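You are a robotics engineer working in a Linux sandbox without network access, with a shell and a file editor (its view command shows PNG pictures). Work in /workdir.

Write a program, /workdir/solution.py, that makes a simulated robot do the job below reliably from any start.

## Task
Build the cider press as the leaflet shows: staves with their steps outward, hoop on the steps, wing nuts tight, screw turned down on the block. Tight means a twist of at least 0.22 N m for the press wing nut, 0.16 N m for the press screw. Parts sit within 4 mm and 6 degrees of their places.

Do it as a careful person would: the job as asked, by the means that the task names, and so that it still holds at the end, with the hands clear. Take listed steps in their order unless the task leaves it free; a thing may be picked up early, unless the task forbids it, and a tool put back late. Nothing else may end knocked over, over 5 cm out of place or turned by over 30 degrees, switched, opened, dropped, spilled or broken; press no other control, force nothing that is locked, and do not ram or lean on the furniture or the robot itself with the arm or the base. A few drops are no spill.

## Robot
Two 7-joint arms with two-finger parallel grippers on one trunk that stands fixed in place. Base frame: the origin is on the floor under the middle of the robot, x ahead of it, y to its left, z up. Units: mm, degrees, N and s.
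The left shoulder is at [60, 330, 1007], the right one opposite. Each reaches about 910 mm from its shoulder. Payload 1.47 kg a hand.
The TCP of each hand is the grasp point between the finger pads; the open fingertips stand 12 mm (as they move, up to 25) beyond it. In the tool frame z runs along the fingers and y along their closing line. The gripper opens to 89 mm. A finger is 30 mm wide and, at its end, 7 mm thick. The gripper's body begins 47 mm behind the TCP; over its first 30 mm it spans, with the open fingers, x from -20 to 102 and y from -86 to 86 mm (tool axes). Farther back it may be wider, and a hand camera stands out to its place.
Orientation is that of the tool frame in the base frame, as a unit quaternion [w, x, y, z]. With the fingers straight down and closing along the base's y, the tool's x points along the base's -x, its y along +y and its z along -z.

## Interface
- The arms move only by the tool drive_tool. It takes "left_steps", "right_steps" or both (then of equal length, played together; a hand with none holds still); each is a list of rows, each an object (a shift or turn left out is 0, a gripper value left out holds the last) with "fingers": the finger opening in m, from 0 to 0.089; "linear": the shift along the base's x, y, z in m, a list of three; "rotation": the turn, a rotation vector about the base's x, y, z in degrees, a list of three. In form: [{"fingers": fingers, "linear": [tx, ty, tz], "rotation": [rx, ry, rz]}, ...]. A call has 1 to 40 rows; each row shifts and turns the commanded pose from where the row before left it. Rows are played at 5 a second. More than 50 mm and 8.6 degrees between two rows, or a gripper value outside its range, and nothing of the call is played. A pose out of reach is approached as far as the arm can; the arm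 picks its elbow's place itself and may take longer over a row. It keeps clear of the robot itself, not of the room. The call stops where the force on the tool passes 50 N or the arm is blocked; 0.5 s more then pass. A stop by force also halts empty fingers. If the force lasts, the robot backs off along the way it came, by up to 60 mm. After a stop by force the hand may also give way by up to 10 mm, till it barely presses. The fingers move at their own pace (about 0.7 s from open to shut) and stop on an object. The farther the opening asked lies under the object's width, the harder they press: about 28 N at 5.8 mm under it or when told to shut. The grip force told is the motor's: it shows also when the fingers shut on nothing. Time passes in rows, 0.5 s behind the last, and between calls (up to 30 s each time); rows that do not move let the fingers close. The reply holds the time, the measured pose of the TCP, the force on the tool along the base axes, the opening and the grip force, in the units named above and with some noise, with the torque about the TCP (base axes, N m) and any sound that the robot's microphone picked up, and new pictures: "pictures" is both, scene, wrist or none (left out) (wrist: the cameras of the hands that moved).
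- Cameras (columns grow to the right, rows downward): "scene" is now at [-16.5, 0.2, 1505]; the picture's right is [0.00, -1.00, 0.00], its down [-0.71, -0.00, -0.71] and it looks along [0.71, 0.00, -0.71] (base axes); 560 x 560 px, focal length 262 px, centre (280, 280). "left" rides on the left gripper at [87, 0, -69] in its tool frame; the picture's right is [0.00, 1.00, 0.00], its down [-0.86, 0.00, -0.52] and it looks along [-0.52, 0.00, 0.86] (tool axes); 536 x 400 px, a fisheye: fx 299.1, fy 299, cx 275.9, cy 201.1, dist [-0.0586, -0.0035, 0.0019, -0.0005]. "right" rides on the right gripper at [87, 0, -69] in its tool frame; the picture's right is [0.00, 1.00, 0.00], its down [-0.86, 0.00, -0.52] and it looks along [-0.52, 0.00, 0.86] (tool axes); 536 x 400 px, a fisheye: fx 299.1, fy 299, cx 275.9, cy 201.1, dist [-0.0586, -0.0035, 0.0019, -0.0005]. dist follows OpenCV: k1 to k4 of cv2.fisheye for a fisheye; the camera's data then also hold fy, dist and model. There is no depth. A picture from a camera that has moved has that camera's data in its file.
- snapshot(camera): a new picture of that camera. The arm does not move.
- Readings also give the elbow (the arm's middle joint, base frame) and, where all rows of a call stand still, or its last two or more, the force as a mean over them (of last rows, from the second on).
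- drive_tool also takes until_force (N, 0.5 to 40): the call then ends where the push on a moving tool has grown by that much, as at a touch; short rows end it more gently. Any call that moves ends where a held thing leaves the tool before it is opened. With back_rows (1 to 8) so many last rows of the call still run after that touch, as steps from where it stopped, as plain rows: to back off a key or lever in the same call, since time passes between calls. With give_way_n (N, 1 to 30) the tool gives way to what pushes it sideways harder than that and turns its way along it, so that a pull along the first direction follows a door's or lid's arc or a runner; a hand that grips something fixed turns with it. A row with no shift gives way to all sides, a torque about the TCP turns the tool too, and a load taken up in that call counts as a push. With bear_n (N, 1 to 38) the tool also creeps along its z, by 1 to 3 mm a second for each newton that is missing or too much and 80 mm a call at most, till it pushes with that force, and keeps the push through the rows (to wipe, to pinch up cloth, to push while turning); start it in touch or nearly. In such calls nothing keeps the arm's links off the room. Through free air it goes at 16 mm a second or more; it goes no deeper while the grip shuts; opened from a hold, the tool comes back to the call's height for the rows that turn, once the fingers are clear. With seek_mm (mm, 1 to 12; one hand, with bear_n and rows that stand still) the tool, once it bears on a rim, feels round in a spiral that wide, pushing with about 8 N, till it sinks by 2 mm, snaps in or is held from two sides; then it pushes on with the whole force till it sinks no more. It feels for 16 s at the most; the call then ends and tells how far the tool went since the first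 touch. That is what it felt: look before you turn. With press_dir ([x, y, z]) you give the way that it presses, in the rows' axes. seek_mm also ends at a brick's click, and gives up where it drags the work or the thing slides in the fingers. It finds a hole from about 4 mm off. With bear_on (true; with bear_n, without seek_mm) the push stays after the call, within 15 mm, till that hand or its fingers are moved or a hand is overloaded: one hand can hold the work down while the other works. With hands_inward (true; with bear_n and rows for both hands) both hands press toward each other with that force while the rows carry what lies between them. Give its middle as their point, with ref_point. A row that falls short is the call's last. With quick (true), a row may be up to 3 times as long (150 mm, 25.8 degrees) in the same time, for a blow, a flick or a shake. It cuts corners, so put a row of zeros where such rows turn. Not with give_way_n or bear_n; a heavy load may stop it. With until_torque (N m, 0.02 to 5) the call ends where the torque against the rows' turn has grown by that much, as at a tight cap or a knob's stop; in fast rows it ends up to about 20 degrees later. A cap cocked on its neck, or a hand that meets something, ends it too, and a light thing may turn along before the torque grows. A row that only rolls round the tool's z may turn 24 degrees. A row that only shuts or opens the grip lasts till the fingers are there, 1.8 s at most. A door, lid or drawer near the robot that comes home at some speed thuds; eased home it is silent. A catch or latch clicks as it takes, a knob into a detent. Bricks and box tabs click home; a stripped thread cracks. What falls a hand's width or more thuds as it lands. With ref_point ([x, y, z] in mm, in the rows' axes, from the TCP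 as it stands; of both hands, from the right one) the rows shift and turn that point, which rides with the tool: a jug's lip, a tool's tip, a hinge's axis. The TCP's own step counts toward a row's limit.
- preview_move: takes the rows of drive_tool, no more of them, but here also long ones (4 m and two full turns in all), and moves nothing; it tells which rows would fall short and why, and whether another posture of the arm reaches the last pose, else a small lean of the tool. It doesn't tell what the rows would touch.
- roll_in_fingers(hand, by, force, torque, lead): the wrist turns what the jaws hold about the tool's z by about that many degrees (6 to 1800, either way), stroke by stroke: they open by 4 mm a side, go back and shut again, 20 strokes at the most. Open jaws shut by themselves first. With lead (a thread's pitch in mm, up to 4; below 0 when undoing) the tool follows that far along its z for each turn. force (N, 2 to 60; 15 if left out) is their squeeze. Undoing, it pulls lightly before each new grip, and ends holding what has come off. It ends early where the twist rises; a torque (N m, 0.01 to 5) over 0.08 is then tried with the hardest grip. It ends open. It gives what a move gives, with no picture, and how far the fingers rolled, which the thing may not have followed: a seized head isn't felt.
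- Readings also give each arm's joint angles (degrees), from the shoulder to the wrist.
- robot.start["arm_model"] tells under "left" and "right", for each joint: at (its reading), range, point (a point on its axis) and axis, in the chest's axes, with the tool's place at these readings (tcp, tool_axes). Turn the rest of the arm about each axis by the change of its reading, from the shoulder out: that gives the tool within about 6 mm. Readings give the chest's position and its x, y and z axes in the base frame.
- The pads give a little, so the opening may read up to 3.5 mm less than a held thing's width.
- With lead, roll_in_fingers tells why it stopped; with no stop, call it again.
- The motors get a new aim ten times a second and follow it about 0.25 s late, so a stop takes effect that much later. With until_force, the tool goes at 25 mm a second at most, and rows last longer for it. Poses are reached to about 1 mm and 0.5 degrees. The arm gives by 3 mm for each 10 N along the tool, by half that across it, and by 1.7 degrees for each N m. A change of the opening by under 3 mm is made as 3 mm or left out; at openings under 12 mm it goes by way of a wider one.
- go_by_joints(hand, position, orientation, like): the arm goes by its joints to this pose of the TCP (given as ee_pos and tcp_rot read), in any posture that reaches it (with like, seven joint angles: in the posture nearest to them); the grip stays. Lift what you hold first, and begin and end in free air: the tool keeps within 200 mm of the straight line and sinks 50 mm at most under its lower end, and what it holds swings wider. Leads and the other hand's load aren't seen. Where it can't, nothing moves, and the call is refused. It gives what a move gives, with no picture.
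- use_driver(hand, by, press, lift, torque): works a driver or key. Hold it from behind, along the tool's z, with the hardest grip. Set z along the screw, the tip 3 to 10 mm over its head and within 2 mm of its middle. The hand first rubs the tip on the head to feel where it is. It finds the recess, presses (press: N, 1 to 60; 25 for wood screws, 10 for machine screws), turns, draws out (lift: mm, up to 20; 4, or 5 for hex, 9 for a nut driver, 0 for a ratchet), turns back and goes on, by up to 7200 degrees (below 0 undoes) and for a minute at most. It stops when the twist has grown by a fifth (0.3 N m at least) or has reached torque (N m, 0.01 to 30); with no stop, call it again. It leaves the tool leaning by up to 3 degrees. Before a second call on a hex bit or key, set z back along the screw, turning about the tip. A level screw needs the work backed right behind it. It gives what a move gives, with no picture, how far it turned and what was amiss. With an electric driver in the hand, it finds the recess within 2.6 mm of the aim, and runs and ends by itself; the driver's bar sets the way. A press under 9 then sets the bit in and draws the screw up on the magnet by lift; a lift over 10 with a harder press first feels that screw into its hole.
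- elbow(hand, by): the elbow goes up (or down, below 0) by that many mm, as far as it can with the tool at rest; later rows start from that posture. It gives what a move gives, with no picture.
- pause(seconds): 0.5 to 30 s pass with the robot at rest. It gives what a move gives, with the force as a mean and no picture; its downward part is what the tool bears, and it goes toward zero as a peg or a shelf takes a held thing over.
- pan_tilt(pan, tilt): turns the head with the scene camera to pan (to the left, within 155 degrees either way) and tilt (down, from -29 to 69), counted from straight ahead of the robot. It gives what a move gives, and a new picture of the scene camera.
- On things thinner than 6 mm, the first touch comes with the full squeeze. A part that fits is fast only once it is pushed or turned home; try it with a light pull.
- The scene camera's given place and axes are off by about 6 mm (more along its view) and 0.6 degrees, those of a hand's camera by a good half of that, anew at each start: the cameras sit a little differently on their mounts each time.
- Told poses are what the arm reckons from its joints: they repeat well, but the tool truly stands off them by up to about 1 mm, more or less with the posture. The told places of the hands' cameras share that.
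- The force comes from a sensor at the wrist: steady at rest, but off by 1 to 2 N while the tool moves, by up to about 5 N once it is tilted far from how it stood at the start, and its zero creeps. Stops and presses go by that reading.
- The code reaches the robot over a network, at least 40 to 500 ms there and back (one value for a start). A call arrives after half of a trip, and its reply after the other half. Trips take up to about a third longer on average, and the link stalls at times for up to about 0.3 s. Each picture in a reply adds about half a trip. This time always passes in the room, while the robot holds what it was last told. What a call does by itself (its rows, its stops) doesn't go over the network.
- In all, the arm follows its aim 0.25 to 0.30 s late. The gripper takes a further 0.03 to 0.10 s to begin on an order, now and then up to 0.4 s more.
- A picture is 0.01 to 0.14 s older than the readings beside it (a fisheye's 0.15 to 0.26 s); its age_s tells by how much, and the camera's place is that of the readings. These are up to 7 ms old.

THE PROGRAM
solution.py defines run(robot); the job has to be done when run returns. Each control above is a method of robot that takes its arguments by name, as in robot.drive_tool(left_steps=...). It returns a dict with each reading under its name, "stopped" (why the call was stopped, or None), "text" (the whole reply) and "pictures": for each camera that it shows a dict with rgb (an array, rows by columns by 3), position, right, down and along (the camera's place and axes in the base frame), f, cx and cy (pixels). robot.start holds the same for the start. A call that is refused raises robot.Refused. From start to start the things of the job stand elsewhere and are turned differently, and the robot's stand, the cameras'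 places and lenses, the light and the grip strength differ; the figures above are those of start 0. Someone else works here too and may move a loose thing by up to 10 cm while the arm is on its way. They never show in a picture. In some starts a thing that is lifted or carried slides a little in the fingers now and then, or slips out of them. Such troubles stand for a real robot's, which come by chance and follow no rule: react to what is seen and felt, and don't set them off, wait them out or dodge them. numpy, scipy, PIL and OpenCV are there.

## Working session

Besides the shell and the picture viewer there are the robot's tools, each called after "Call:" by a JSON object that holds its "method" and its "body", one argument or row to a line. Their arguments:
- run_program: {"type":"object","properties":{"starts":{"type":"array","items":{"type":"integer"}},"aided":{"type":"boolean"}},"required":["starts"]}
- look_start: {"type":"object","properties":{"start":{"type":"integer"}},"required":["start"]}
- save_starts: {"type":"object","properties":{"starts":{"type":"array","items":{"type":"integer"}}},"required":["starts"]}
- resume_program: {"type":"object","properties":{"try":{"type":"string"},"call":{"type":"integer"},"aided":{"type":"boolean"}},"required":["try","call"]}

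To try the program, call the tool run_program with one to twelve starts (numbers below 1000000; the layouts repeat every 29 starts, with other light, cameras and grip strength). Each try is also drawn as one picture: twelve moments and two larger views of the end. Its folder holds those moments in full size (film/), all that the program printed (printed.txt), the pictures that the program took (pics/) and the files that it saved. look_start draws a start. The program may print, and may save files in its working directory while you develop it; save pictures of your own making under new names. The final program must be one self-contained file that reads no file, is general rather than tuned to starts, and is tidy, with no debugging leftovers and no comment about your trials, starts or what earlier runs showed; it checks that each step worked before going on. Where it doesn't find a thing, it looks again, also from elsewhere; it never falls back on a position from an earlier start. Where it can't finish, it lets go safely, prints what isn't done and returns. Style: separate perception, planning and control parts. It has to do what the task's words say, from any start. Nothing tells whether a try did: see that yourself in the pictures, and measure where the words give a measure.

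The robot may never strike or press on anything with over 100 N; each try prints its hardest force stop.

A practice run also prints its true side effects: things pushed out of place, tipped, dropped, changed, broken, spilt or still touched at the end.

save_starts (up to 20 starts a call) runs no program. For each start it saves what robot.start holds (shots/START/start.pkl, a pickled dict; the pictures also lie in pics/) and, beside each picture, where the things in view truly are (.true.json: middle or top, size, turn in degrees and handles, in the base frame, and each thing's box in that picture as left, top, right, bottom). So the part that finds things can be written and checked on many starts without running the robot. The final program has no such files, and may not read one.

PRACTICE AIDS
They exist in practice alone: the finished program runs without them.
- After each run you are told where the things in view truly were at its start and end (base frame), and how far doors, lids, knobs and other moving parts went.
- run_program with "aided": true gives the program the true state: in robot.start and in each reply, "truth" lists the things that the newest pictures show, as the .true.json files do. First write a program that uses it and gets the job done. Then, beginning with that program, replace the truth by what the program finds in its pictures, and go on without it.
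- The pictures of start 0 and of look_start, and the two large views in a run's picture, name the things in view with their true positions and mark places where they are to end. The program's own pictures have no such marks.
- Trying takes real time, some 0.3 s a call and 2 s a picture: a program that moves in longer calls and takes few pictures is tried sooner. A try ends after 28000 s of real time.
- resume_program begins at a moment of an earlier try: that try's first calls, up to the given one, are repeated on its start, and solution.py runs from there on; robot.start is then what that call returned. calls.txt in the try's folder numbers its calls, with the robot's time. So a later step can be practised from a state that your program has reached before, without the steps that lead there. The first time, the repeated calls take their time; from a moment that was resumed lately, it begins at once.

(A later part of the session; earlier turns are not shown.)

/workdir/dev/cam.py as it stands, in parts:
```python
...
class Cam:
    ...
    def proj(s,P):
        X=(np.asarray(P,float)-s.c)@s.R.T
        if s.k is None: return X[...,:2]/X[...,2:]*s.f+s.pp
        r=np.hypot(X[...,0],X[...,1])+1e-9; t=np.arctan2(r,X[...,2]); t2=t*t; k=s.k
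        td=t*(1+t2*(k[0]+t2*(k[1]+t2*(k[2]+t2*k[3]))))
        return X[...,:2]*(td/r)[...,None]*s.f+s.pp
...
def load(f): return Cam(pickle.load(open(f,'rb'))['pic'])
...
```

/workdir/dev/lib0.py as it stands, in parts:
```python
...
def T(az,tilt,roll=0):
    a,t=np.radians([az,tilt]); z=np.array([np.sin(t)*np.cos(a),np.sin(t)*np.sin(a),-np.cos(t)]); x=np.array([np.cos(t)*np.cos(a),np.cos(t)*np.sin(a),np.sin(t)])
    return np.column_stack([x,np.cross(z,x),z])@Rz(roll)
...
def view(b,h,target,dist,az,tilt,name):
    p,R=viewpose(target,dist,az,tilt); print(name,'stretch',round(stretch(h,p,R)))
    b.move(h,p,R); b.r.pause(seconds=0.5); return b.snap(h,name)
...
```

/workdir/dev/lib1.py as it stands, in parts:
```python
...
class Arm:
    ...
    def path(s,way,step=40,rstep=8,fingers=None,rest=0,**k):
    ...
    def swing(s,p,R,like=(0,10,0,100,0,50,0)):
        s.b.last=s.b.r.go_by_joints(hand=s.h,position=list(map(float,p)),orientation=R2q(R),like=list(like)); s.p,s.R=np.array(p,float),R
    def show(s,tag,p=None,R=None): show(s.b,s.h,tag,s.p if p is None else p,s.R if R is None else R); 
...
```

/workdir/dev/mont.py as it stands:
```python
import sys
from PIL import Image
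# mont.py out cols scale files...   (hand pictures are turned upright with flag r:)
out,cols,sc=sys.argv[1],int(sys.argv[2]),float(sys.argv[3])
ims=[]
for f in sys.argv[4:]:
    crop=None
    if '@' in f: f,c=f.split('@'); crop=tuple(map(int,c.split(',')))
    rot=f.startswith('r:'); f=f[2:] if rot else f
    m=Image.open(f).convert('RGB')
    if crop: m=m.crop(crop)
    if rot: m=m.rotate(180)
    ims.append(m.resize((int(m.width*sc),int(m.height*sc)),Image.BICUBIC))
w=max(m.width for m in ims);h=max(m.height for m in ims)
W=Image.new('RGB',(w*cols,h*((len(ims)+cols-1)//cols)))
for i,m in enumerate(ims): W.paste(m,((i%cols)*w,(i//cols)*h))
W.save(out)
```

```bash
cd /workdir
F=""; for s in 0 2 3 4 5 6 7 8; do F="$F runs/015_start$s/l0.png runs/015_start$s/r0.png"; done; python3 dev/mont.py v/a.png 4 0.85 $F
```

```text
(no output)
```

View /workdir/v/a.png

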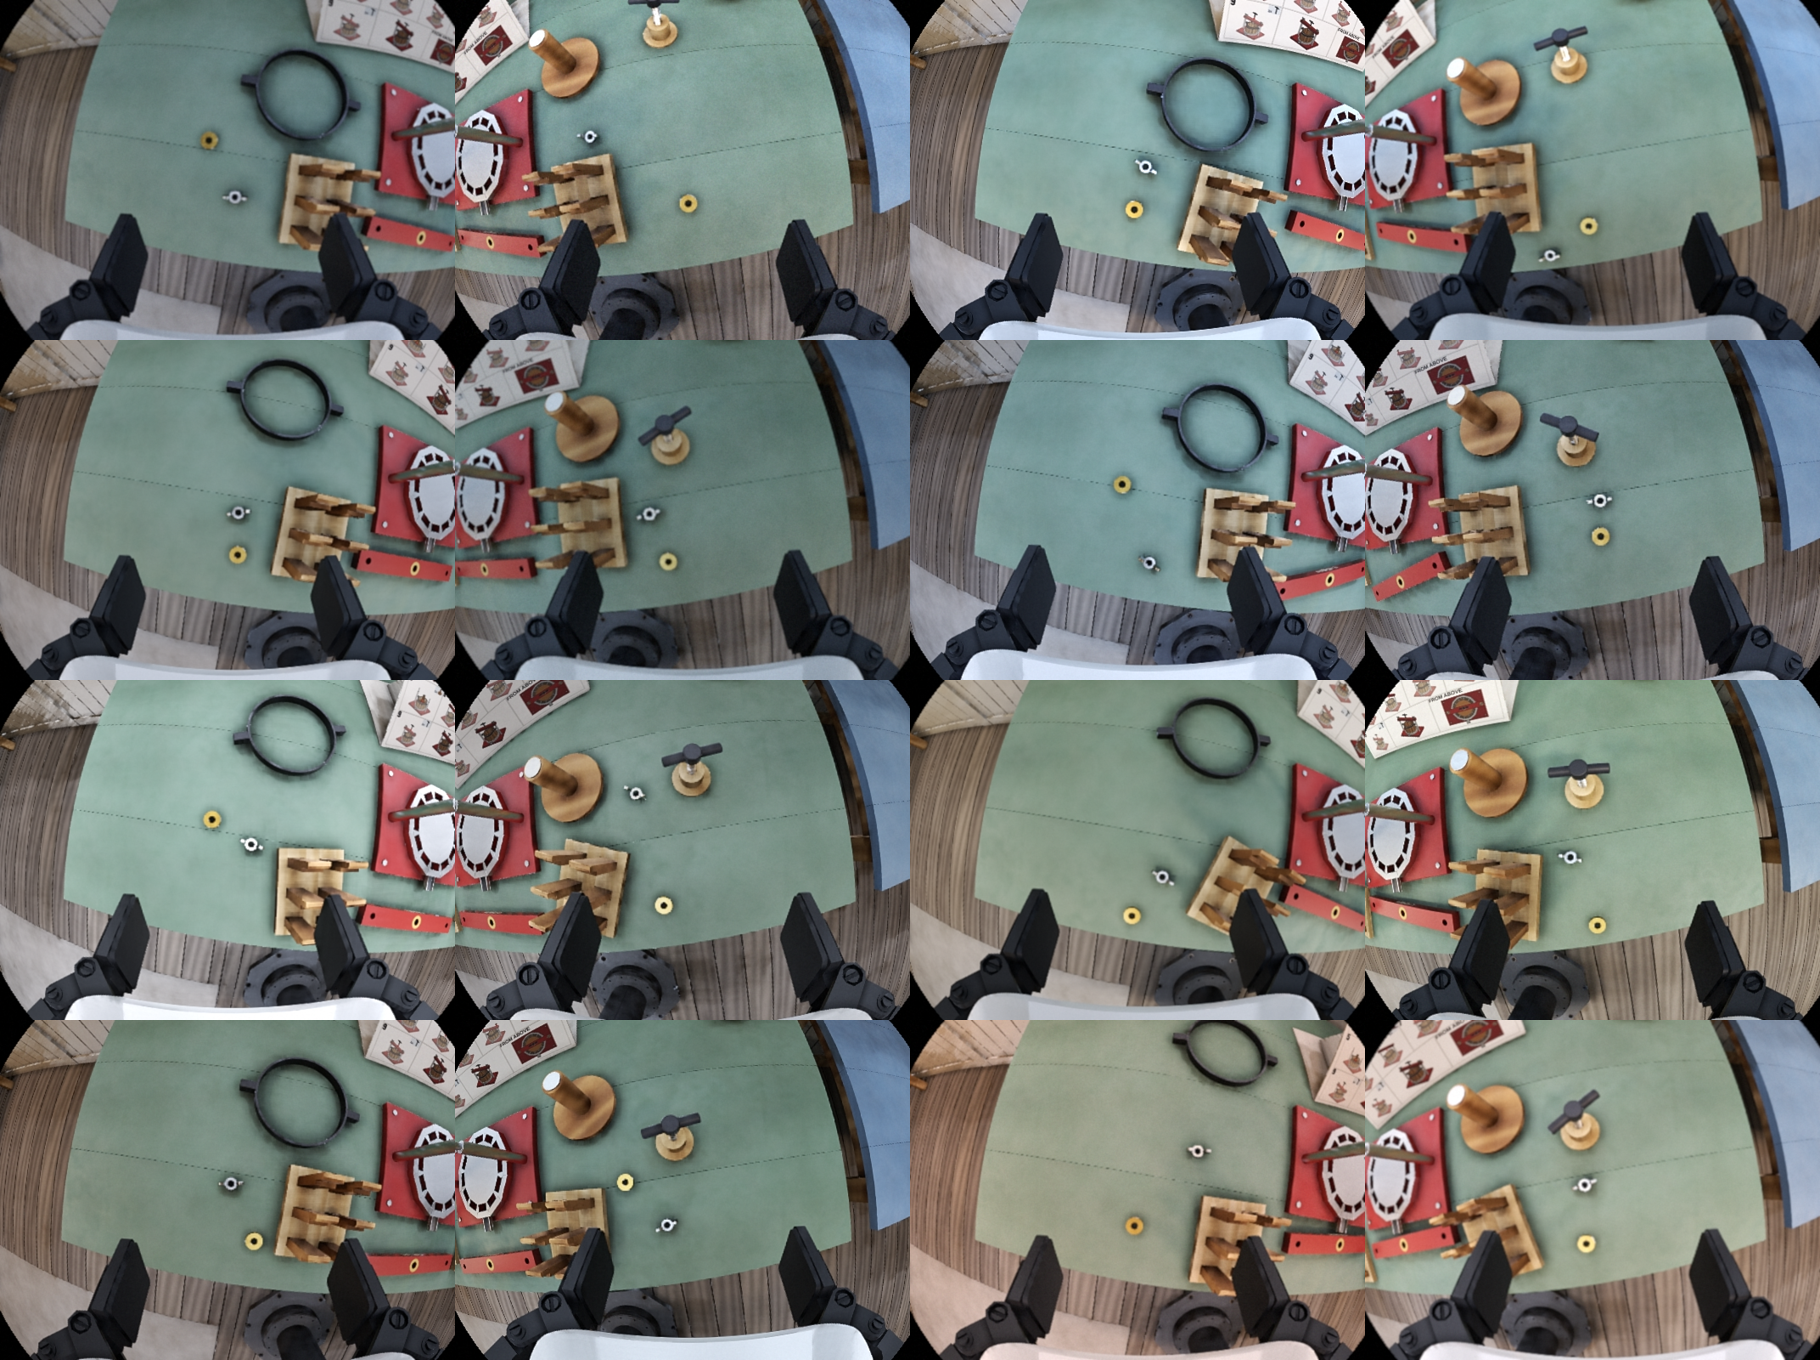

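```bash
mkdir -p /workdir/src && cd /workdir && cat > src/a_geometry.py <<'EOF'
"""Build the cider press: staves, hoop, block, crossbeam, collars, wing nuts and screw.

The file has five parts: geometry, the shapes of the parts, perception, planning and control.
Lengths are in mm, angles in degrees, and a pose is a 4 x 4 matrix in the robot's base frame.
"""
import itertools
import re

import cv2
import numpy as np
from scipy.spatial.transform import Rotation

# ======================================================================================
# Geometry
# ======================================================================================

UP = np.array([0.0, 0.0, 1.0])


def shift(x=0.0, y=0.0, z=0.0):
    pose = np.eye(4)
    pose[:3, 3] = x, y, z
    return pose


def spin(x=0.0, y=0.0, z=0.0):
    """The turn by a rotation vector in degrees."""
    pose = np.eye(4)
    pose[:3, :3] = cv2.Rodrigues(np.radians([x, y, z], dtype=float))[0]
    return pose


def inverse(pose):
    back = np.eye(4)
    back[:3, :3] = pose[:3, :3].T
    back[:3, 3] = -pose[:3, :3].T @ pose[:3, 3]
    return back


def carry(pose, points):
    return np.asarray(points, float) @ pose[:3, :3].T + pose[:3, 3]


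def moved(pose, by):
    """The pose shifted along the base axes."""
    return shift(*by) @ pose


def nudged(pose, step, about=None):
    """The pose shifted by step[:3] and turned by step[3:] about a point, along the base axes."""
    about = pose[:3, 3] if about is None else np.asarray(about, float)
    return shift(*(about + step[:3])) @ spin(*step[3:]) @ shift(*-about) @ pose


def turn_between(a, b):
    """Rotation vector, in base axes, that takes the axes of pose a to those of pose b."""
    return Rotation.from_matrix(b[:3, :3] @ a[:3, :3].T).as_rotvec(degrees=True)


def blend(a, b, share):
    return nudged(a, share * np.r_[b[:3, 3] - a[:3, 3], turn_between(a, b)])


def heading(pose):
    return np.degrees(np.arctan2(pose[1, 0], pose[0, 0]))


def lean(pose):
    """Angle between the pose's z axis and the vertical."""
    return np.degrees(np.arccos(np.clip(pose[2, 2], -1, 1)))


def wrap(angle, period=360):
    return (angle + period / 2) % period - period / 2


def toward(angle):
    return np.array([np.cos(np.radians(angle)), np.sin(np.radians(angle)), 0.0])


def spaced(half, step):
    """Middles of equal pieces, about one step long, of the stretch from -half to half."""
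    count = max(1, int(round(2 * half / step)))
    return ((np.arange(count) + 0.5) / count * 2 - 1) * half


class Box:
    """A cuboid between given limits along the axes of the frame `at`."""

    def __init__(self, x, y, z, stuff, at=np.eye(4)):
        limits = np.array([x, y, z], float)
        self.half = np.abs(limits[:, 1] - limits[:, 0]) / 2
        self.pose = at @ shift(*limits.mean(1))
        self.stuff = stuff

    def distance(self, points):
        over = np.abs(points) - self.half
        return np.linalg.norm(np.maximum(over, 0), axis=-1) + np.minimum(over.max(-1), 0)

    def hit(self, eye, rays):
        """How far along each ray the body begins (infinite for a miss)."""
        rays = np.where(np.abs(rays) < 1e-9, 1e-9, rays)
        a, b = (-self.half - eye) / rays, (self.half - eye) / rays
        near, far = np.minimum(a, b).max(-1), np.maximum(a, b).min(-1)
        return np.where((near < far) & (near > 0), near, np.inf)

    def edges(self, eye, step):
        """Points on the edges, with the edges' directions."""
        points, along = [], []
        for axis in range(3):
            run = spaced(self.half[axis], step)
            for signs in itertools.product((-1, 1), repeat=2):
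                corner = np.insert(np.array(signs, float), axis, 0) * self.half
                points.append(corner + np.outer(run, np.eye(3)[axis]))
                along.append(np.tile(np.eye(3)[axis], (len(run), 1)))
        return np.vstack(points), np.vstack(along)

    def skin(self, step):
        axes = [np.linspace(-h, h, int(2 * h / step) + 2) for h in self.half]
        grid = np.stack(np.meshgrid(*axes), -1).reshape(-1, 3)
        return grid[self.distance(grid) > -1e-6]


class Tube:
    """A cylinder, with or without a bore, along the z axis of the frame `at`."""

    def __init__(self, radius, z, stuff, bore=0.0, at=np.eye(4)):
        self.radius, self.bore, self.stuff = radius, bore, stuff
        self.half = np.array([radius, radius, abs(z[1] - z[0]) / 2])
        self.pose = at @ shift(z=np.mean(z))

    def distance(self, points):
        r = np.hypot(points[..., 0], points[..., 1])
        side = np.maximum(r - self.radius, self.bore - r) if self.bore else r - self.radius
        end = np.abs(points[..., 2]) - self.half[2]
        return np.hypot(np.maximum(side, 0), np.maximum(end, 0)) + np.minimum(np.maximum(side, end), 0)

    def hit(self, eye, rays):
        rise = np.where(np.abs(rays[:, 2]) < 1e-9, 1e-9, rays[:, 2])
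        far = (np.sign(eye[2]) * self.half[2] - eye[2]) / rise
        r = np.linalg.norm(eye[:2] + far[:, None] * rays[:, :2], axis=1)
        near = np.where((far > 0) & (r <= self.radius) & (r >= self.bore), far, np.inf)
        a, b = (rays[:, :2] ** 2).sum(1) + 1e-12, rays[:, :2] @ eye[:2]
        for radius, sign in ((self.radius, -1), (self.bore, 1)):
            root = b * b - a * (eye[:2] @ eye[:2] - radius ** 2)
            far = (-b + sign * np.sqrt(np.maximum(root, 0))) / a
            on_wall = (root > 0) & (far > 0) & (np.abs(eye[2] + far * rise) <= self.half[2])
            near = np.where(on_wall, np.minimum(near, far), near)
        return near

    def circle(self, radius, step):
        angle = np.pi * spaced(1, min(step / (np.pi * radius), 0.1))
        return np.column_stack([np.cos(angle), np.sin(angle), 0 * angle])

    def edges(self, eye, step):
        """Points on the rims and on the two outlines as seen from the eye."""
        points, along = [], []
        for radius in filter(None, (self.radius, self.bore)):
            ring = self.circle(radius, step)
            for z in (-self.half[2], self.half[2]):
                points.append(radius * ring + z * UP)
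                along.append(np.cross(UP, ring))
        away = np.hypot(eye[0], eye[1])
        if away > 1.5 * self.radius:
            run = spaced(self.half[2], step)
            for sign in (-1, 1):
                angle = np.degrees(np.arctan2(eye[1], eye[0]) + sign * np.arccos(self.radius / away))
                points.append(self.radius * toward(angle) + np.outer(run, UP))
                along.append(np.tile(UP, (len(run), 1)))
        return np.vstack(points), np.vstack(along)

    def skin(self, step):
        levels = np.linspace(-self.half[2], self.half[2], int(2 * self.half[2] / step) + 2)
        points = [self.radius * self.circle(self.radius, step) + z * UP for z in levels]
        for radius in np.arange(self.bore or step / 2, self.radius, step):
            points += [radius * self.circle(radius, step) + z * UP for z in levels[[0, -1]]]
        return np.vstack(points)


class Shape:
    """A rigid body made of boxes and tubes."""

    def __init__(self, *pieces):
        self.pieces = pieces
        self.into = [inverse(piece.pose) for piece in pieces]
        self.corners = np.vstack([carry(piece.pose, piece.half * list(itertools.product((-1, 1), repeat=3)))
                                  for piece in pieces])
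        self.middle = (self.corners.min(0) + self.corners.max(0)) / 2
        self.size = np.linalg.norm(self.corners - self.middle, axis=1).max()
        self._skin = None

    @property
    def skin(self):
        if self._skin is None:
            self._skin = np.vstack([carry(piece.pose, piece.skin(6.0)) for piece in self.pieces])
        return self._skin

    def distance(self, points, stuff=None):
        return np.min([piece.distance(carry(into, points)) for piece, into in zip(self.pieces, self.into)
                       if stuff in (None, piece.stuff)], axis=0)

    def hit(self, eye, rays):
        """Distance to the body along each of the unit rays."""
        depth = np.full(len(rays), np.inf)
        to_middle = self.middle - eye
        close = np.flatnonzero(to_middle @ to_middle - (rays @ to_middle) ** 2 < self.size ** 2)
        if len(close):
            depth[close] = np.min([piece.hit(carry(into, eye), rays[close] @ into[:3, :3].T)
                                   for piece, into in zip(self.pieces, self.into)], axis=0)
        return depth

    def edges(self, eye, step):
        """Edge points and directions, without the seams where one piece runs on into another."""
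        points, along = [], []
        for piece, into in zip(self.pieces, self.into):
            p, d = piece.edges(carry(into, eye), step)
            p, d = carry(piece.pose, p), d @ piece.pose[:3, :3].T
            keep = np.ones(len(p), bool)
            for other, other_into in zip(self.pieces, self.into):
                if other is not piece and other.stuff == piece.stuff:
                    keep &= other.distance(carry(other_into, p)) > -0.05
            points.append(p[keep])
            along.append(d[keep])
        return np.vstack(points), np.vstack(along)
EOF
cat > dev/t1.py <<'EOF'
import sys; sys.path.insert(0,'dev'); from cam import *
np.set_printoptions(suppress=True,precision=3,linewidth=150)
from scipy.spatial.transform import Rotation as Rot
ims=[]
for s in (0,2,3,4,5,6,7,8):
  acc=0;W=0
  for h,hn in (('l','left'),('r','right')):
    out=[]
    for i in range(6):
        d=pickle.load(open(f'runs/015_start{s}/{h}{i}.pkl','rb')); c=Cam(d['pic']); q=d['read'][hn+'_tcp_rot']; R=Rot.from_quat(q[1:]+q[:1]).as_matrix()
        w=np.median(c.rgb[390:399,220:330].reshape(-1,3),0); t=np.median(c.rgb[30:200,30:500].reshape(-1,3),0)
        out.append(np.r_[R.T@(c.c-d['read'][hn+'_ee_pos']),Rot.from_matrix(R.T@c.R.T@np.array([[0,-.8548,-.519],[1,0,0],[0,-.519,.8548]]).T).as_rotvec(degrees=True)])
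        if i in(0,3): print(s,h,i,w,np.log(w/w[1])[[0,2]],t,np.log(t/w/(t[1]/w[1]))[[0,2]])
        if i in (0,1,5):
            u,v=np.meshgrid(np.arange(700,-700,-3.),np.arange(1200,420,-3.)); P=np.stack([v,u,0*u+740],-1); m=c.proj(P).astype(np.float32)
            ok=((m[...,0]>15)&(m[...,0]<520)&(m[...,1]>0)&(m[...,1]<250))*np.linalg.norm(P-c.c,axis=-1)**-8.
            acc=acc+cv2.remap(c.rgb,m[...,0],m[...,1],1)*ok[...,None]; W=W+ok[...,None]
    if s<3: print(np.mean(out,0),np.std(out,0))
  ims.append((acc/(W+1e-40)).astype(np.uint8))
cv2.imwrite('v/a.png',np.vstack([np.hstack(ims[i:i+2]) for i in range(0,8,2)])[...,::-1])
EOF
python3 dev/t1.py
```

```text
0 l 0 [152. 161. 176.] [-0.058  0.089] [101. 123. 120.] [-0.14  -0.114]
0 l 3 [137. 146. 161.] [-0.064  0.098] [ 85. 103. 101.] [-0.128 -0.117]
[ 87.336  -0.856 -69.047   0.024   0.138  -0.022] [0.276 0.295 0.351 0.064 0.036 0.025]
0 r 0 [101.  93.  92.] [ 0.083 -0.011] [129. 157. 150.] [-0.279 -0.035]
0 r 3 [ 96.5 114.  107. ] [-0.167 -0.063] [125. 148. 141.] [-0.002  0.015]
[ 85.759   0.754 -69.965  -0.039   0.139  -0.004] [0.235 0.86  0.395 0.067 0.052 0.033]
2 l 0 [191. 208. 229.] [-0.085  0.096] [130. 163. 161.] [-0.141 -0.109]
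2 l 3 [197. 212. 235.] [-0.073  0.103] [127. 154. 149.] [-0.119 -0.136]
[ 86.605  -0.463 -69.725  -0.033   0.139  -0.009] [0.266 0.234 0.228 0.059 0.025 0.02 ]
2 r 0 [169. 181. 197.] [-0.069  0.085] [130. 157. 148.] [-0.12  -0.144]
2 r 3 [176. 186. 200.] [-0.055  0.073] [113. 140. 136.] [-0.159 -0.102]
[ 86.795   0.619 -68.971   0.012   0.122   0.013] [0.306 0.332 0.305 0.068 0.055 0.057]
3 l 0 [197. 204. 217.] [-0.035  0.062] [115. 139. 132.] [-0.155 -0.113]
3 l 3 [214. 220. 234.] [-0.028  0.062] [106. 126. 118.] [-0.145 -0.127]
3 r 0 [161. 175. 190.] [-0.083  0.082] [ 91. 114. 109.] [-0.142 -0.127]
3 r 3 [173. 186. 200.] [-0.072  0.073] [ 92. 111. 108.] [-0.115 -0.1  ]
4 l 0 [221. 234. 253.] [-0.057  0.078] [119. 150. 150.] [-0.174 -0.078]
4 l 3 [245. 255. 255.] [-0.04  0.  ] [116. 142. 142.] [-0.162  0.   ]
4 r 0 [98. 93. 96.] [0.052 0.032] [112. 137. 134.] [-0.254 -0.054]
4 r 3 [ 91. 113. 110.] [-0.217 -0.027] [100. 119. 117.] [0.043 0.01 ]
5 l 0 [254. 255. 255.] [-0.004  0.   ] [150. 177. 167.] [-0.162 -0.058]
5 l 3 [239. 241. 247.] [-0.008  0.025] [121. 139. 130.] [-0.13  -0.092]
5 r 0 [106. 100.  98.] [ 0.058 -0.02 ] [116. 136. 127.] [-0.217 -0.048]
5 r 3 [ 92. 103.  95.] [-0.113 -0.081] [123. 141. 132.] [-0.024  0.015]
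6 l 0 [193. 198. 208.] [-0.026  0.049] [124. 143. 127.] [-0.117 -0.168]
6 l 3 [218. 221. 231.] [-0.014  0.044] [116. 133. 115.] [-0.123 -0.19 ]
6 r 0 [135. 125. 112.] [ 0.077 -0.11 ] [137. 159. 138.] [-0.226 -0.032]
6 r 3 [134. 149. 129.] [-0.106 -0.144] [140. 160. 142.] [-0.027  0.025]
7 l 0 [107.  95.  92.] [ 0.119 -0.032] [116. 134. 120.] [-0.263 -0.078]
7 l 3 [92. 68. 61.] [ 0.302 -0.109] [105. 122. 110.] [-0.452  0.005]
7 r 0 [215. 225. 237.] [-0.045  0.052] [107. 129. 118.] [-0.142 -0.141]
7 r 3 [226. 234. 245.] [-0.035  0.046] [106. 125. 113.] [-0.13  -0.147]
8 l 0 [206.  186.5 182.5] [ 0.099 -0.022] [151. 155. 136.] [-0.126 -0.109]
8 l 3 [208.  194.  189.5] [ 0.07  -0.023] [141. 141. 120.] [-0.07  -0.138]
8 r 0 [156. 134. 123.] [ 0.152 -0.086] [147. 160. 143.] [-0.237 -0.027]
8 r 3 [118. 132. 119.] [-0.112 -0.104] [130. 137. 123.] [ 0.06  -0.004]
```

View /workdir/v/a.png

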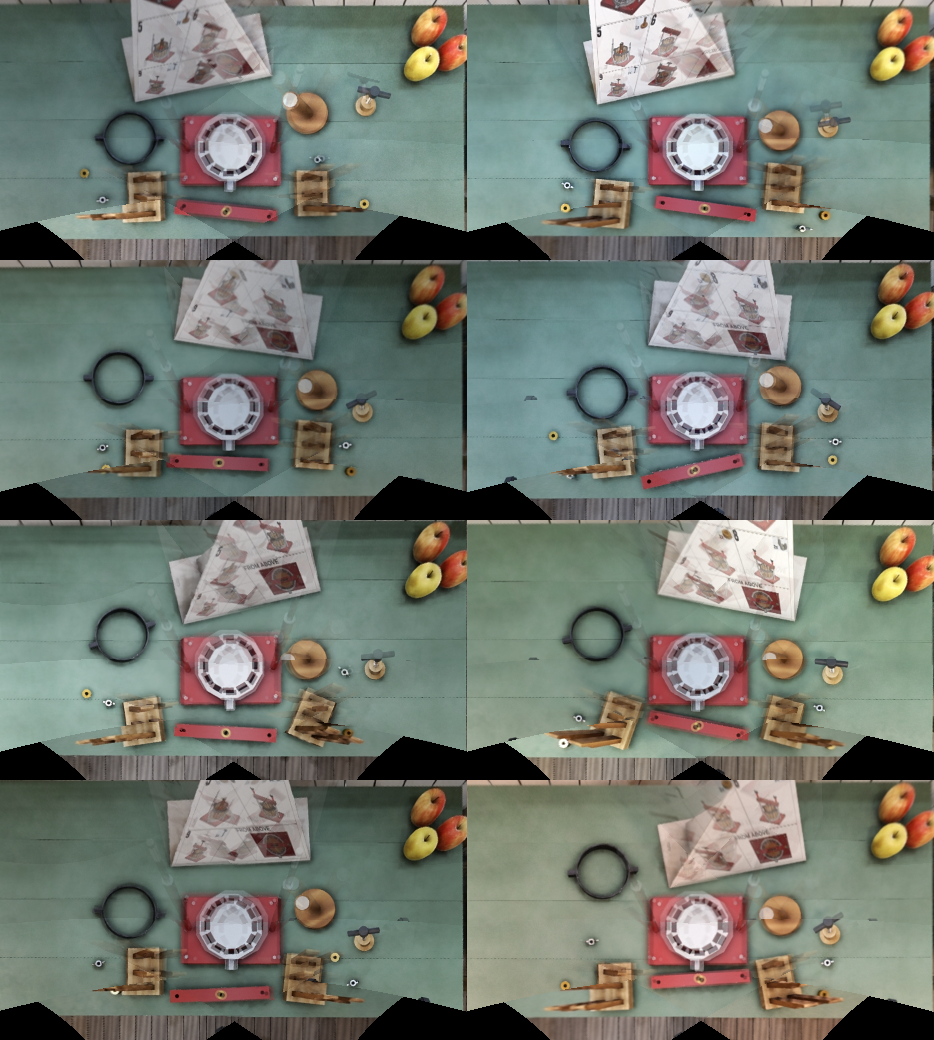

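```bash
cd /workdir && python3 - <<'EOF'
s=open('src/a_geometry.py').read()
i=s.index('    def hit(self, eye, rays):\n        """Distance to the body along')
s=s[:i]+'''    def hit(self, eye, rays):
        """Distance to the body along each of the unit rays, and what it is made of there."""
        depth, stuff = np.full(len(rays), np.inf), np.full(len(rays), '', object)
        to_middle = self.middle - eye
        close = np.flatnonzero(to_middle @ to_middle - (rays @ to_middle) ** 2 < self.size ** 2)
        if len(close):
            each = np.array([piece.hit(carry(into, eye), rays[close] @ into[:3, :3].T)
                             for piece, into in zip(self.pieces, self.into)])
            depth[close] = each.min(0)
            stuff[close] = np.array([piece.stuff for piece in self.pieces], object)[each.argmin(0)]
        return depth, stuff

    def edges(self, eye, step):
        """Points and directions of the edges; pieces of no stuff take up room but show none."""
        points, along = [], []
        for piece, into in zip(self.pieces, self.into):
            if piece.stuff:
                p, d = piece.edges(carry(into, eye), step)
                points.append(carry(piece.pose, p))
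                along.append(d @ piece.pose[:3, :3].T)
        return np.vstack(points), np.vstack(along)
'''
open('src/a_geometry.py','w').write(s)
EOF
cat > src/b_shapes.py <<'EOF'


# ======================================================================================
# Shapes: each part has its origin in the middle of its underside, with z up
# ======================================================================================

def both(half):
    return -half, half


TRAY, SLOT_FLOOR, SLOT_RING = 40.0, 20.0, 70.0
POST_SPAN, SHOULDER, POST_TOP = 122.0, 190.0, 242.0
STAVE_HEIGHT, STEP_HEIGHT = 120.0, 96.0

PRESS = Shape(
    Box(both(90), both(150), (0, 20), 'red'),
    Tube(92, (20, TRAY - 0.1), None),
    Box((-115, -88), both(11), (20, TRAY), None),
    *[Box((62.5, 77.5), both(14.5), (TRAY - 0.2, TRAY), 'dark', spin(z=a)) for a in range(0, 360, 30)],
    *[Tube(r, z, None, at=shift(y=side * POST_SPAN))
      for side in (-1, 1) for r, z in ((8.5, (20, SHOULDER)), (5, (SHOULDER, POST_TOP)))])
POST_END = Shape(Tube(5, (-14, 0), 'steel'))
STAVE = Shape(Box(both(7), both(14), (0, STEP_HEIGHT), 'wood'),
              Box((-7, 1), both(14), (STEP_HEIGHT, STAVE_HEIGHT), 'wood'))
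RACK = Shape(Box(both(70), both(55), (0, 25), 'wood'))
POCKETS = [shift(x, y, 6) for x in (46, 0, -46) for y in (-26, 26)]
HOOP = Shape(Tube(77, (0, 22), 'dark', bore=73),
             Box(both(7), (76, 102), (4, 22), 'dark'), Box(both(7), (-102, -76), (4, 22), 'dark'))
BLOCK = Shape(Tube(59.5, (0, 16), 'wood'), Tube(18, (16, 128), 'wood'), Tube(14, (128, 130), 'steel'))
BEAM = Shape(Box(both(18), both(142), (0, 26), 'red'),
             Tube(13, (25.9, 26.1), 'brass', bore=6.6), Tube(6.6, (25.9, 26.1), 'dark'),
             *[Tube(5.7, (25.9, 26.1), 'dark', at=shift(y=side * POST_SPAN)) for side in (-1, 1)])
COLLAR = Shape(Tube(13, (0, 8), 'brass', bore=5.5))
NUT = Shape(Tube(9, (0, 10), 'steel', bore=5),
            Box((9, 19), both(2.5), (4, 24), 'steel'), Box((-19, -9), both(2.5), (4, 24), 'steel'))
SCREW = Shape(Tube(6, (0, 85), 'steel'), Tube(11, (85, 104), 'dark'),
              Tube(6, both(36), 'dark', at=shift(z=96) @ spin(y=90)))
STAND = Shape(Tube(30, (0, 9), 'wood'), Tube(18, (9, 41), 'wood'))


def fingertip(opening):
    """How far the fingertips stand beyond the TCP; they swing on links of 55 mm."""
    return np.sqrt(55 ** 2 - (opening / 2 - 9) ** 2) - 29.9


def gripper(opening):
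    """The hand in the tool frame."""
    gap, tip = opening / 2, fingertip(opening)
    pieces = [Box((-22, 28), both(50), (-91, -47), None), Box(both(36), both(50), (-150, -91), None),
              Box((-55, -30), both(17), (-115, -83), None), Box((28, 73), both(15), (-125, -95), None),
              Tube(50, (-290, -150), None)]
    for side in (-1, 1):
        pieces += [Box(both(15), (side * gap, side * (gap + 7)), (tip - 45, tip), 'dark'),
                   Box(both(15), (side * (gap + 2), side * (gap + 14)), (tip - 50, tip - 16), None),
                   Box(both(18), (side * (gap + 2), side * (gap + 30)), (tip - 72, tip - 40), None),
                   Box(both(12), (side * 20, side * (56 + gap * 0.67)), (-85, -40), None)]
    return Shape(*pieces)


CAMERA_BODY = Shape(Box((73, 105), both(15), (-95, -65), None))
EOF
cat > src/c_camera.py <<'EOF'


# ======================================================================================
# Perception: pictures, and fitting a shape's edges to them
# ======================================================================================

class Mount:
    """What is learnt about one camera: its error of place and its colour cast."""

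    def __init__(self):
        self.told = np.eye(4)       # the camera in the tool frame, as the robot tells it
        self.error = np.eye(4)      # the true camera in the frame of the told one
        self.table = None           # the table's colour


class Picture:
    """One picture with its lens and its place."""

    def __init__(self, data, mount, opening=None):
        self.rgb = cv2.GaussianBlur(np.asarray(data['rgb'], np.float32), (0, 0), 0.6)
        self.mount, self.opening = mount, opening
        self.told = shift(*data['position'])
        axes = np.column_stack([data['right'], data['down'], data['along']])
        self.told[:3, :3] = Rotation.from_matrix(axes).as_matrix()
        self.focal = np.array([data['f'], data.get('fy', data['f'])])
        self.centre = np.array([data['cx'], data['cy']])
        self.fisheye = data.get('dist') if data.get('model') == 'fisheye' else None
        self.size = np.array(self.rgb.shape[1::-1])
        self._colours = None

    @property
    def pose(self):
        return self.told @ self.mount.error

    @property
    def tool(self):
        return self.told @ inverse(self.mount.told)

    def lens(self, points):
        """Pixels of points that are given in the camera's frame."""
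        if self.fisheye is None:
            return points[..., :2] / np.maximum(points[..., 2:], 1) * self.focal + self.centre
        off = np.hypot(points[..., 0], points[..., 1]) + 1e-9
        angle = np.minimum(np.arctan2(off, points[..., 2]), 1.5)
        bent = angle * np.polyval([*self.fisheye[::-1], 1], angle ** 2)
        return points[..., :2] * (bent / off)[..., None] * self.focal + self.centre

    def project(self, points):
        return self.lens(carry(inverse(self.pose), points))

    def rays(self, pixels):
        """Unit rays through pixels, in the camera's frame."""
        flat = (pixels - self.centre) / self.focal
        bent = np.linalg.norm(flat, axis=-1, keepdims=True) + 1e-9
        angle = np.arctan(bent) if self.fisheye is None else bent
        for _ in range(0 if self.fisheye is None else 6):
            angle = bent / np.polyval([*self.fisheye[::-1], 1], angle ** 2)
        return np.concatenate([flat / bent * np.sin(angle), np.cos(angle)], -1)

    def shows(self, pixels, border=4):
        inside = ((pixels > border) & (pixels < self.size - 1 - border)).all(-1)
        return inside if self.fisheye is None else inside & (np.linalg.norm(pixels - self.size / 2, axis=-1) < 285)

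    def hand(self):
        """The camera's own gripper, as a (shape, pose) in the way of its view."""
        return [] if self.opening is None else [(gripper(self.opening), self.tool)]


def sample(image, pixels):
    pixels = pixels.astype(np.float32)
    return cv2.remap(image, pixels[..., 0], pixels[..., 1], cv2.INTER_LINEAR, borderMode=cv2.BORDER_REPLICATE)


class Outline:
    """The edges of a shape that one picture should show, and where they are found in it."""
    PACE = 0.5

    def __init__(self, picture, shape, pose, blockers=(), spacing=2.5):
        self.picture = picture
        local = inverse(picture.pose) @ pose
        eye = inverse(local)[:3, 3]
        points, along = shape.edges(eye, spacing * np.linalg.norm(eye - shape.middle) / picture.focal[0])
        self.points, self.along = points, along
        pixels, normal, length = self.project(local)
        far = np.linalg.norm(points - eye, axis=1)
        rays = picture.rays(np.vstack([pixels + k * normal for k in (0, -0.7, 0.7, -2.5, 2.5)]))
        count = len(points)
        depth, stuff = (a.reshape(3, count) for a in shape.hit(eye, rays[:3 * count] @ local[:3, :3]))
        depth = np.minimum(depth, 1e5)
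        crease = np.abs(depth[1] + depth[2] - 2 * far) > 0.25 * far / picture.focal[0]
        keep = (depth[0] > far - 0.5) & (crease | (stuff[1] != stuff[2])) & picture.shows(pixels)
        keep &= length * far > 0.08 * picture.focal[0]
        for other, other_pose in blockers:
            back = inverse(other_pose) @ picture.pose
            hidden = other.hit(back[:3, 3], rays[3 * count:] @ back[:3, :3].T)[0].reshape(2, count)
            keep &= hidden.min(0) > far - 6
        self.points, self.along = points[keep], along[keep]
        self.found = self.normal = np.zeros((keep.sum(), 2))
        self.strength = np.zeros(keep.sum())

    def project(self, local):
        """Pixels, edge normals and pixels per mm of edge, for a pose in the camera's frame."""
        pixels = self.picture.lens(carry(local, self.points))
        run = (self.picture.lens(carry(local, self.points + 0.1 * self.along)) - pixels) / 0.1
        length = np.linalg.norm(run, axis=1) + 1e-9
        return pixels, run[:, ::-1] * [1, -1] / length[:, None], length

    def scan(self, local, reach):
        """Colour contrast along each edge normal, out to `reach` pixels either way."""
        self.found, self.normal, _ = self.project(local)
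        steps = np.arange(-reach - 0.5, reach + 0.51, self.PACE)
        lines = self.found[:, None] + steps[:, None] * self.normal[:, None]
        run = self.normal[:, None, ::-1] * [1, -1]
        colour = sum(sample(self.picture.rgb, lines + k * run) for k in (-1, 0, 1)) / 3
        slope = np.linalg.norm(colour[:, 2:] - colour[:, :-2], axis=-1)
        return slope * 300 / (colour[:, 1:-1].sum(-1) + 90)

    def match(self, local, reach):
        """Moves each edge point onto the clearest edge near it."""
        slope = self.scan(local, reach)
        steps = np.arange(-reach, reach + 0.01, self.PACE)[1:-1]
        before, here, after = slope[:, :-2], slope[:, 1:-1], slope[:, 2:]
        peak = (here > before) & (here >= after)
        best = (peak * np.sqrt(here) * np.exp(-1.5 * (steps / reach) ** 2)).argmax(1)
        before, here, after, peak = (a[np.arange(len(best)), best] for a in (before, here, after, peak))
        fine = np.clip((before - after) / np.minimum(2 * (before - 2 * here + after), -1e-6), -1, 1)
        self.found = self.found + (steps[best] + self.PACE * fine)[:, None] * self.normal
        self.strength = peak * np.clip((here - 3) / 9, 0, 1)

    def misses(self, local):
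        return ((self.picture.lens(carry(local, self.points)) - self.found) * self.normal).sum(1)


class Fit:
    """Finds the numbers x for which outlines lie best on their pictures' edges.

    place(x) gives each outline's pose in its camera's frame, and spread is how far from 0
    each number is expected to lie.
    """

    def __init__(self, outlines, place, spread):
        self.used = [k for k, outline in enumerate(outlines) if len(outline.points) > 3]
        self.outlines, self.place = outlines, place
        self.spread = np.array(spread, float)
        self.x, self.error = np.zeros(len(spread)), self.spread
        self.support = self.count = 0

    def each(self, x):
        poses = self.place(x)
        return [(self.outlines[k], poses[k]) for k in self.used]

    def misses(self, x):
        return np.concatenate([outline.misses(pose) for outline, pose in self.each(x)])

    def slopes(self):
        here = self.misses(self.x)
        return here, np.column_stack([(self.misses(self.x + 0.01 * unit) - here) / 0.01
                                      for unit in np.eye(len(self.x))])

    def search(self, reach=14):
        """Tries many values within the spread for the one with most contrast under the edges."""
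        if self.used:
            contrast = np.vstack([outline.scan(pose, reach) for outline, pose in self.each(self.x)])
            contrast = np.sqrt(np.minimum(contrast, 30))
            slopes = self.slopes()[1]
            some = np.arange(0, len(slopes), 1 + len(slopes) // 400)
            dice, best = np.random.default_rng(0), np.zeros(len(self.x))
            for share in (1.0, 0.3):
                tries = np.vstack([best, best + dice.normal(size=(2500, len(best))) * self.spread * share])
                at = np.rint((tries @ slopes[some].T + reach) / Outline.PACE).astype(int)
                score = contrast[some, np.clip(at, 0, contrast.shape[1] - 1)].mean(1)
                best = tries[(score - 0.02 * ((tries / self.spread) ** 2).sum(1)).argmax()]
            self.x = self.x + best
        return self

    def settle(self, reaches=(3, 2.5, 2, 2)):
        """Robust least squares; a reach of 0 keeps the edges that were matched before."""
        for reach in reaches if self.used else ():
            for outline, pose in self.each(self.x) if reach else ():
                outline.match(pose, reach)
            strength = np.concatenate([self.outlines[k].strength for k in self.used])
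            misses, slopes = self.slopes()
            step = np.zeros(len(self.x))
            for scale in (2.0, 1.0, 0.6, 0.6):
                weight = strength / (1 + ((misses + slopes @ step) / scale) ** 2)
                normal = slopes.T @ (slopes * weight[:, None]) + np.diag(self.spread ** -2)
                step = -np.linalg.solve(normal, slopes.T @ (weight * misses) + self.x / self.spread ** 2)
            self.x = self.x + step
            self.error = np.sqrt(np.diag(np.linalg.inv(normal)))
            self.count = len(strength)
            self.support = np.mean(strength * (np.abs(misses + slopes @ step) < 0.9))
        return self
EOF
cat > dev/pv.py <<'EOF'
# dev helpers on top of the src modules
import glob,pickle,json,sys,time
for f in sorted(glob.glob('/workdir/src/[a-z]_*.py')): exec(compile(open(f).read(),f,'exec'))
np.set_printoptions(suppress=True,precision=2,linewidth=170)
def toolpose(rd,h):
    q=rd[h+'_tcp_rot']; T=shift(*rd[h+'_ee_pos']); T[:3,:3]=Rotation.from_quat(list(q[1:])+[q[0]]).as_matrix(); return T
def loadpics(run,names):
    mounts={'left':Mount(),'right':Mount()}; out={}; acc={'left':[],'right':[]}
    for n in names:
        d=pickle.load(open(f'/workdir/runs/{run}/{n}.pkl','rb')); rd=d['read']
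        h=min(('left','right'),key=lambda h:np.linalg.norm(np.array(rd[h+'_ee_pos'])-d['pic']['position']))
        p=Picture(d['pic'],mounts[h],rd[h+'_grip_width']); p.h=h; p.truth=d.get('truth'); p.raw=d['pic']['rgb']; out[n]=p; acc[h].append(inverse(toolpose(rd,h))@p.told)
    for h in acc:
        if acc[h]:
            m=shift(*np.median([a[:3,3] for a in acc[h]],0)); m[:3,:3]=Rotation.from_matrix([a[:3,:3] for a in acc[h]]).mean().as_matrix(); mounts[h].told=m
    return out,mounts
def draw(items,scale=4,pad=12,maxs=520):
    "items: list of (outline, local pose) of one picture"
    pic=items[0][0].picture; px=np.vstack([o.project(l)[0] for o,l in items if len(o.points)] or [np.array([[268.,200]])])
    lo=np.maximum(px.min(0)-pad,0).astype(int); hi=np.minimum(px.max(0)+pad,pic.size).astype(int); scale=min(scale,maxs/(hi-lo).max())
    im=np.clip(getattr(pic,'raw',pic.rgb),0,255).astype(np.uint8)[lo[1]:hi[1],lo[0]:hi[0],::-1]; im=cv2.resize(im,None,fx=scale,fy=scale,interpolation=cv2.INTER_CUBIC)
    for o,l in items:
        if not len(o.points): continue
        good=(np.abs(o.misses(l))<.9)&(o.strength>.3)
        for p,g in zip(o.project(l)[0],good): cv2.circle(im,tuple(np.rint(((p-lo+.5)*scale-.5)*8).astype(int)),7,(255,255,0) if g else (255,0,255),-1,cv2.LINE_AA,3)
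    return im
def sheet(ims,cols,out='/workdir/v/a.png'):
    rows=[]
    for i in range(0,len(ims),cols):
        r=ims[i:i+cols]; h=max(m.shape[0] for m in r); rows.append(np.hstack([np.pad(m,((0,h-m.shape[0]+2),(0,2),(0,0))) for m in r]))
    w=max(r.shape[1] for r in rows); cv2.imwrite(out,np.vstack([np.pad(r,((0,0),(0,w-r.shape[1]),(0,0))) for r in rows]))
def six(x): return shift(*x[:3])@spin(*x[3:6])
def bundle(pics,mounts,P0,verbose=False,fingers=False):
    outs=[];ps=[]
    for p in pics:
        o=Outline(p,PRESS,P0,p.hand()); L=inverse(p.pose)
        if len(o.points)<150: continue
        f=Fit([o],lambda x:[L@nudged(P0,x)],[4,4,3,.4,.4,.4]).search().settle()
        if verbose: print(f.x,f.support,f.count)
        if f.support>.5: outs.append(o);ps.append(p)
    n=len(ps)
    def place(x):
        P=nudged(P0,[x[0],x[1],x[2],0,0,x[3]]); E={'left':six(x[4:10]),'right':six(x[10:16])}
        return [inverse(moved(p.told,x[16+3*k:19+3*k])@E[p.h])@P for k,p in enumerate(ps)]
    f=Fit(outs,place,[30,30,30,10]+[3,3,3,.5,.5,.5]*2+[.1]*(3*n)).settle((0,0,0,2,2))
    x=f.x; mounts['left'].error=six(x[4:10]); mounts['right'].error=six(x[10:16]); P=nudged(P0,[x[0],x[1],x[2],0,0,x[3]])
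    return P,f
EOF
cat > dev/t2.py <<'EOF'
exec(open('/workdir/dev/pv.py').read())
for s in (0,2,3,4,5,6,7,8):
    pics,m=loadpics(f'015_start{s}',[h+str(i) for h in 'lr' for i in range(6)]); t=time.time()
    P,f=bundle(pics.values(),m,shift(745,10,740),s==0)
    print(s,P[:3,3],round(heading(P),2),f.x[4:10],f.x[10:16],round(f.support,2),f.count,'jit',f.x[16:].std().round(2),round(time.time()-t,1))
    if s==0:
        print(f.error[:16]); ims=[draw([e],pad=20) for e in f.each(f.x)[1:4]]
        for k in ('l0','r1','l3'):
            p=pics[k]; g=gripper(p.opening); o=Outline(p,g,p.tool); L=inverse(p.pose)@p.tool; o.match(L,3); ims.append(draw([(o,L)],pad=30))
        sheet(ims,3)
EOF
python3 dev/t2.py
```

```text
[-5.76 -5.71 -2.19 -0.64 -0.5  -0.1 ] 0.4823257 541
[ 3.17 -4.92 -5.39  0.43  0.19  0.31] 0.44464126 639
[ 5.62  2.8  -8.48 -0.72  0.07  0.21] 0.3378331 1410
[ 3.53 -0.82 -8.62 -0.74  0.31 -0.09] 0.3585956 1302
[ 3.35 -2.65 -7.26  1.21 -0.1   0.28] 0.41439828 1296
[  6.5    0.56 -10.68   0.52  -0.06   0.2 ] 0.39556906 1231
[-2.87  8.47 -5.42 -0.35  0.21  0.2 ] 0.53562695 714
[-5.62  2.03 -2.55 -1.2   0.13  0.17] 0.5662199 687
[-1.17 -0.13 -5.14  0.71 -0.09  0.32] 0.42999348 1370
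[-3.54 -1.66 -2.78  0.19  0.42  0.25] 0.40563253 1330
[-2.82 -0.13 -6.67  0.91 -0.25  0.11] 0.42987275 1198
[-0.36  0.99 -6.76  1.06 -0.41  0.21] 0.42782125 1217
0 [749.46  10.53 728.87] -0.11 [0. 0. 0. 0. 0. 0.] [ 7.85 -4.58  8.87  0.25 -0.33  0.4 ] 0.53 1401 jit 0.03 0.7
[1.79 2.38 2.49 0.23 3.   3.   3.   0.5  0.5  0.5  2.47 2.59 2.31 0.16 0.15 0.2 ]
2 [747.8   11.01 730.34] 0.04 [-4.15 -1.51  4.93  0.02  0.08  0.15] [0. 0. 0. 0. 0. 0.] 0.57 1168 jit 0.02 0.6
3 [753.33  -6.52 757.3 ] 1.92 [ 10.9    1.35 -12.33   0.73   1.35  -1.74] [0. 0. 0. 0. 0. 0.] 0.47 1177 jit 0.04 0.6
4 [752.11  -6.58 756.46] 1.09 [  9.75   3.96 -12.56   0.62   0.86  -1.45] [ 23.11 -12.8   -6.38   0.09  -0.85  -0.31] 0.5 2571 jit 0.07 0.6
5 [748.11  26.19 758.  ] -1.68 [-13.93  -7.48 -12.29   0.67   1.16   1.01] [ -6.97   5.33 -11.4   -0.1   -0.92   1.73] 0.53 2050 jit 0.07 0.6
6 [744.45  27.62 750.09] -1.11 [0. 0. 0. 0. 0. 0.] [-6.88  2.07 -7.95  0.09 -1.08  0.78] 0.51 1401 jit 0.03 0.6
7 [755.69  23.62 755.56] -1.82 [-19.19 -13.63  -9.64   0.52   0.55   0.61] [ -8.32   2.9  -14.16   0.69  -1.2    1.95] 0.5 2619 jit 0.07 0.6
8 [744.69  22.14 739.12] 0.2 [0. 0. 0. 0. 0. 0.] [ 0.12 -0.01 -0.01 -0.02 -0.95  0.18] 0.51 682 jit 0.0 0.6
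```

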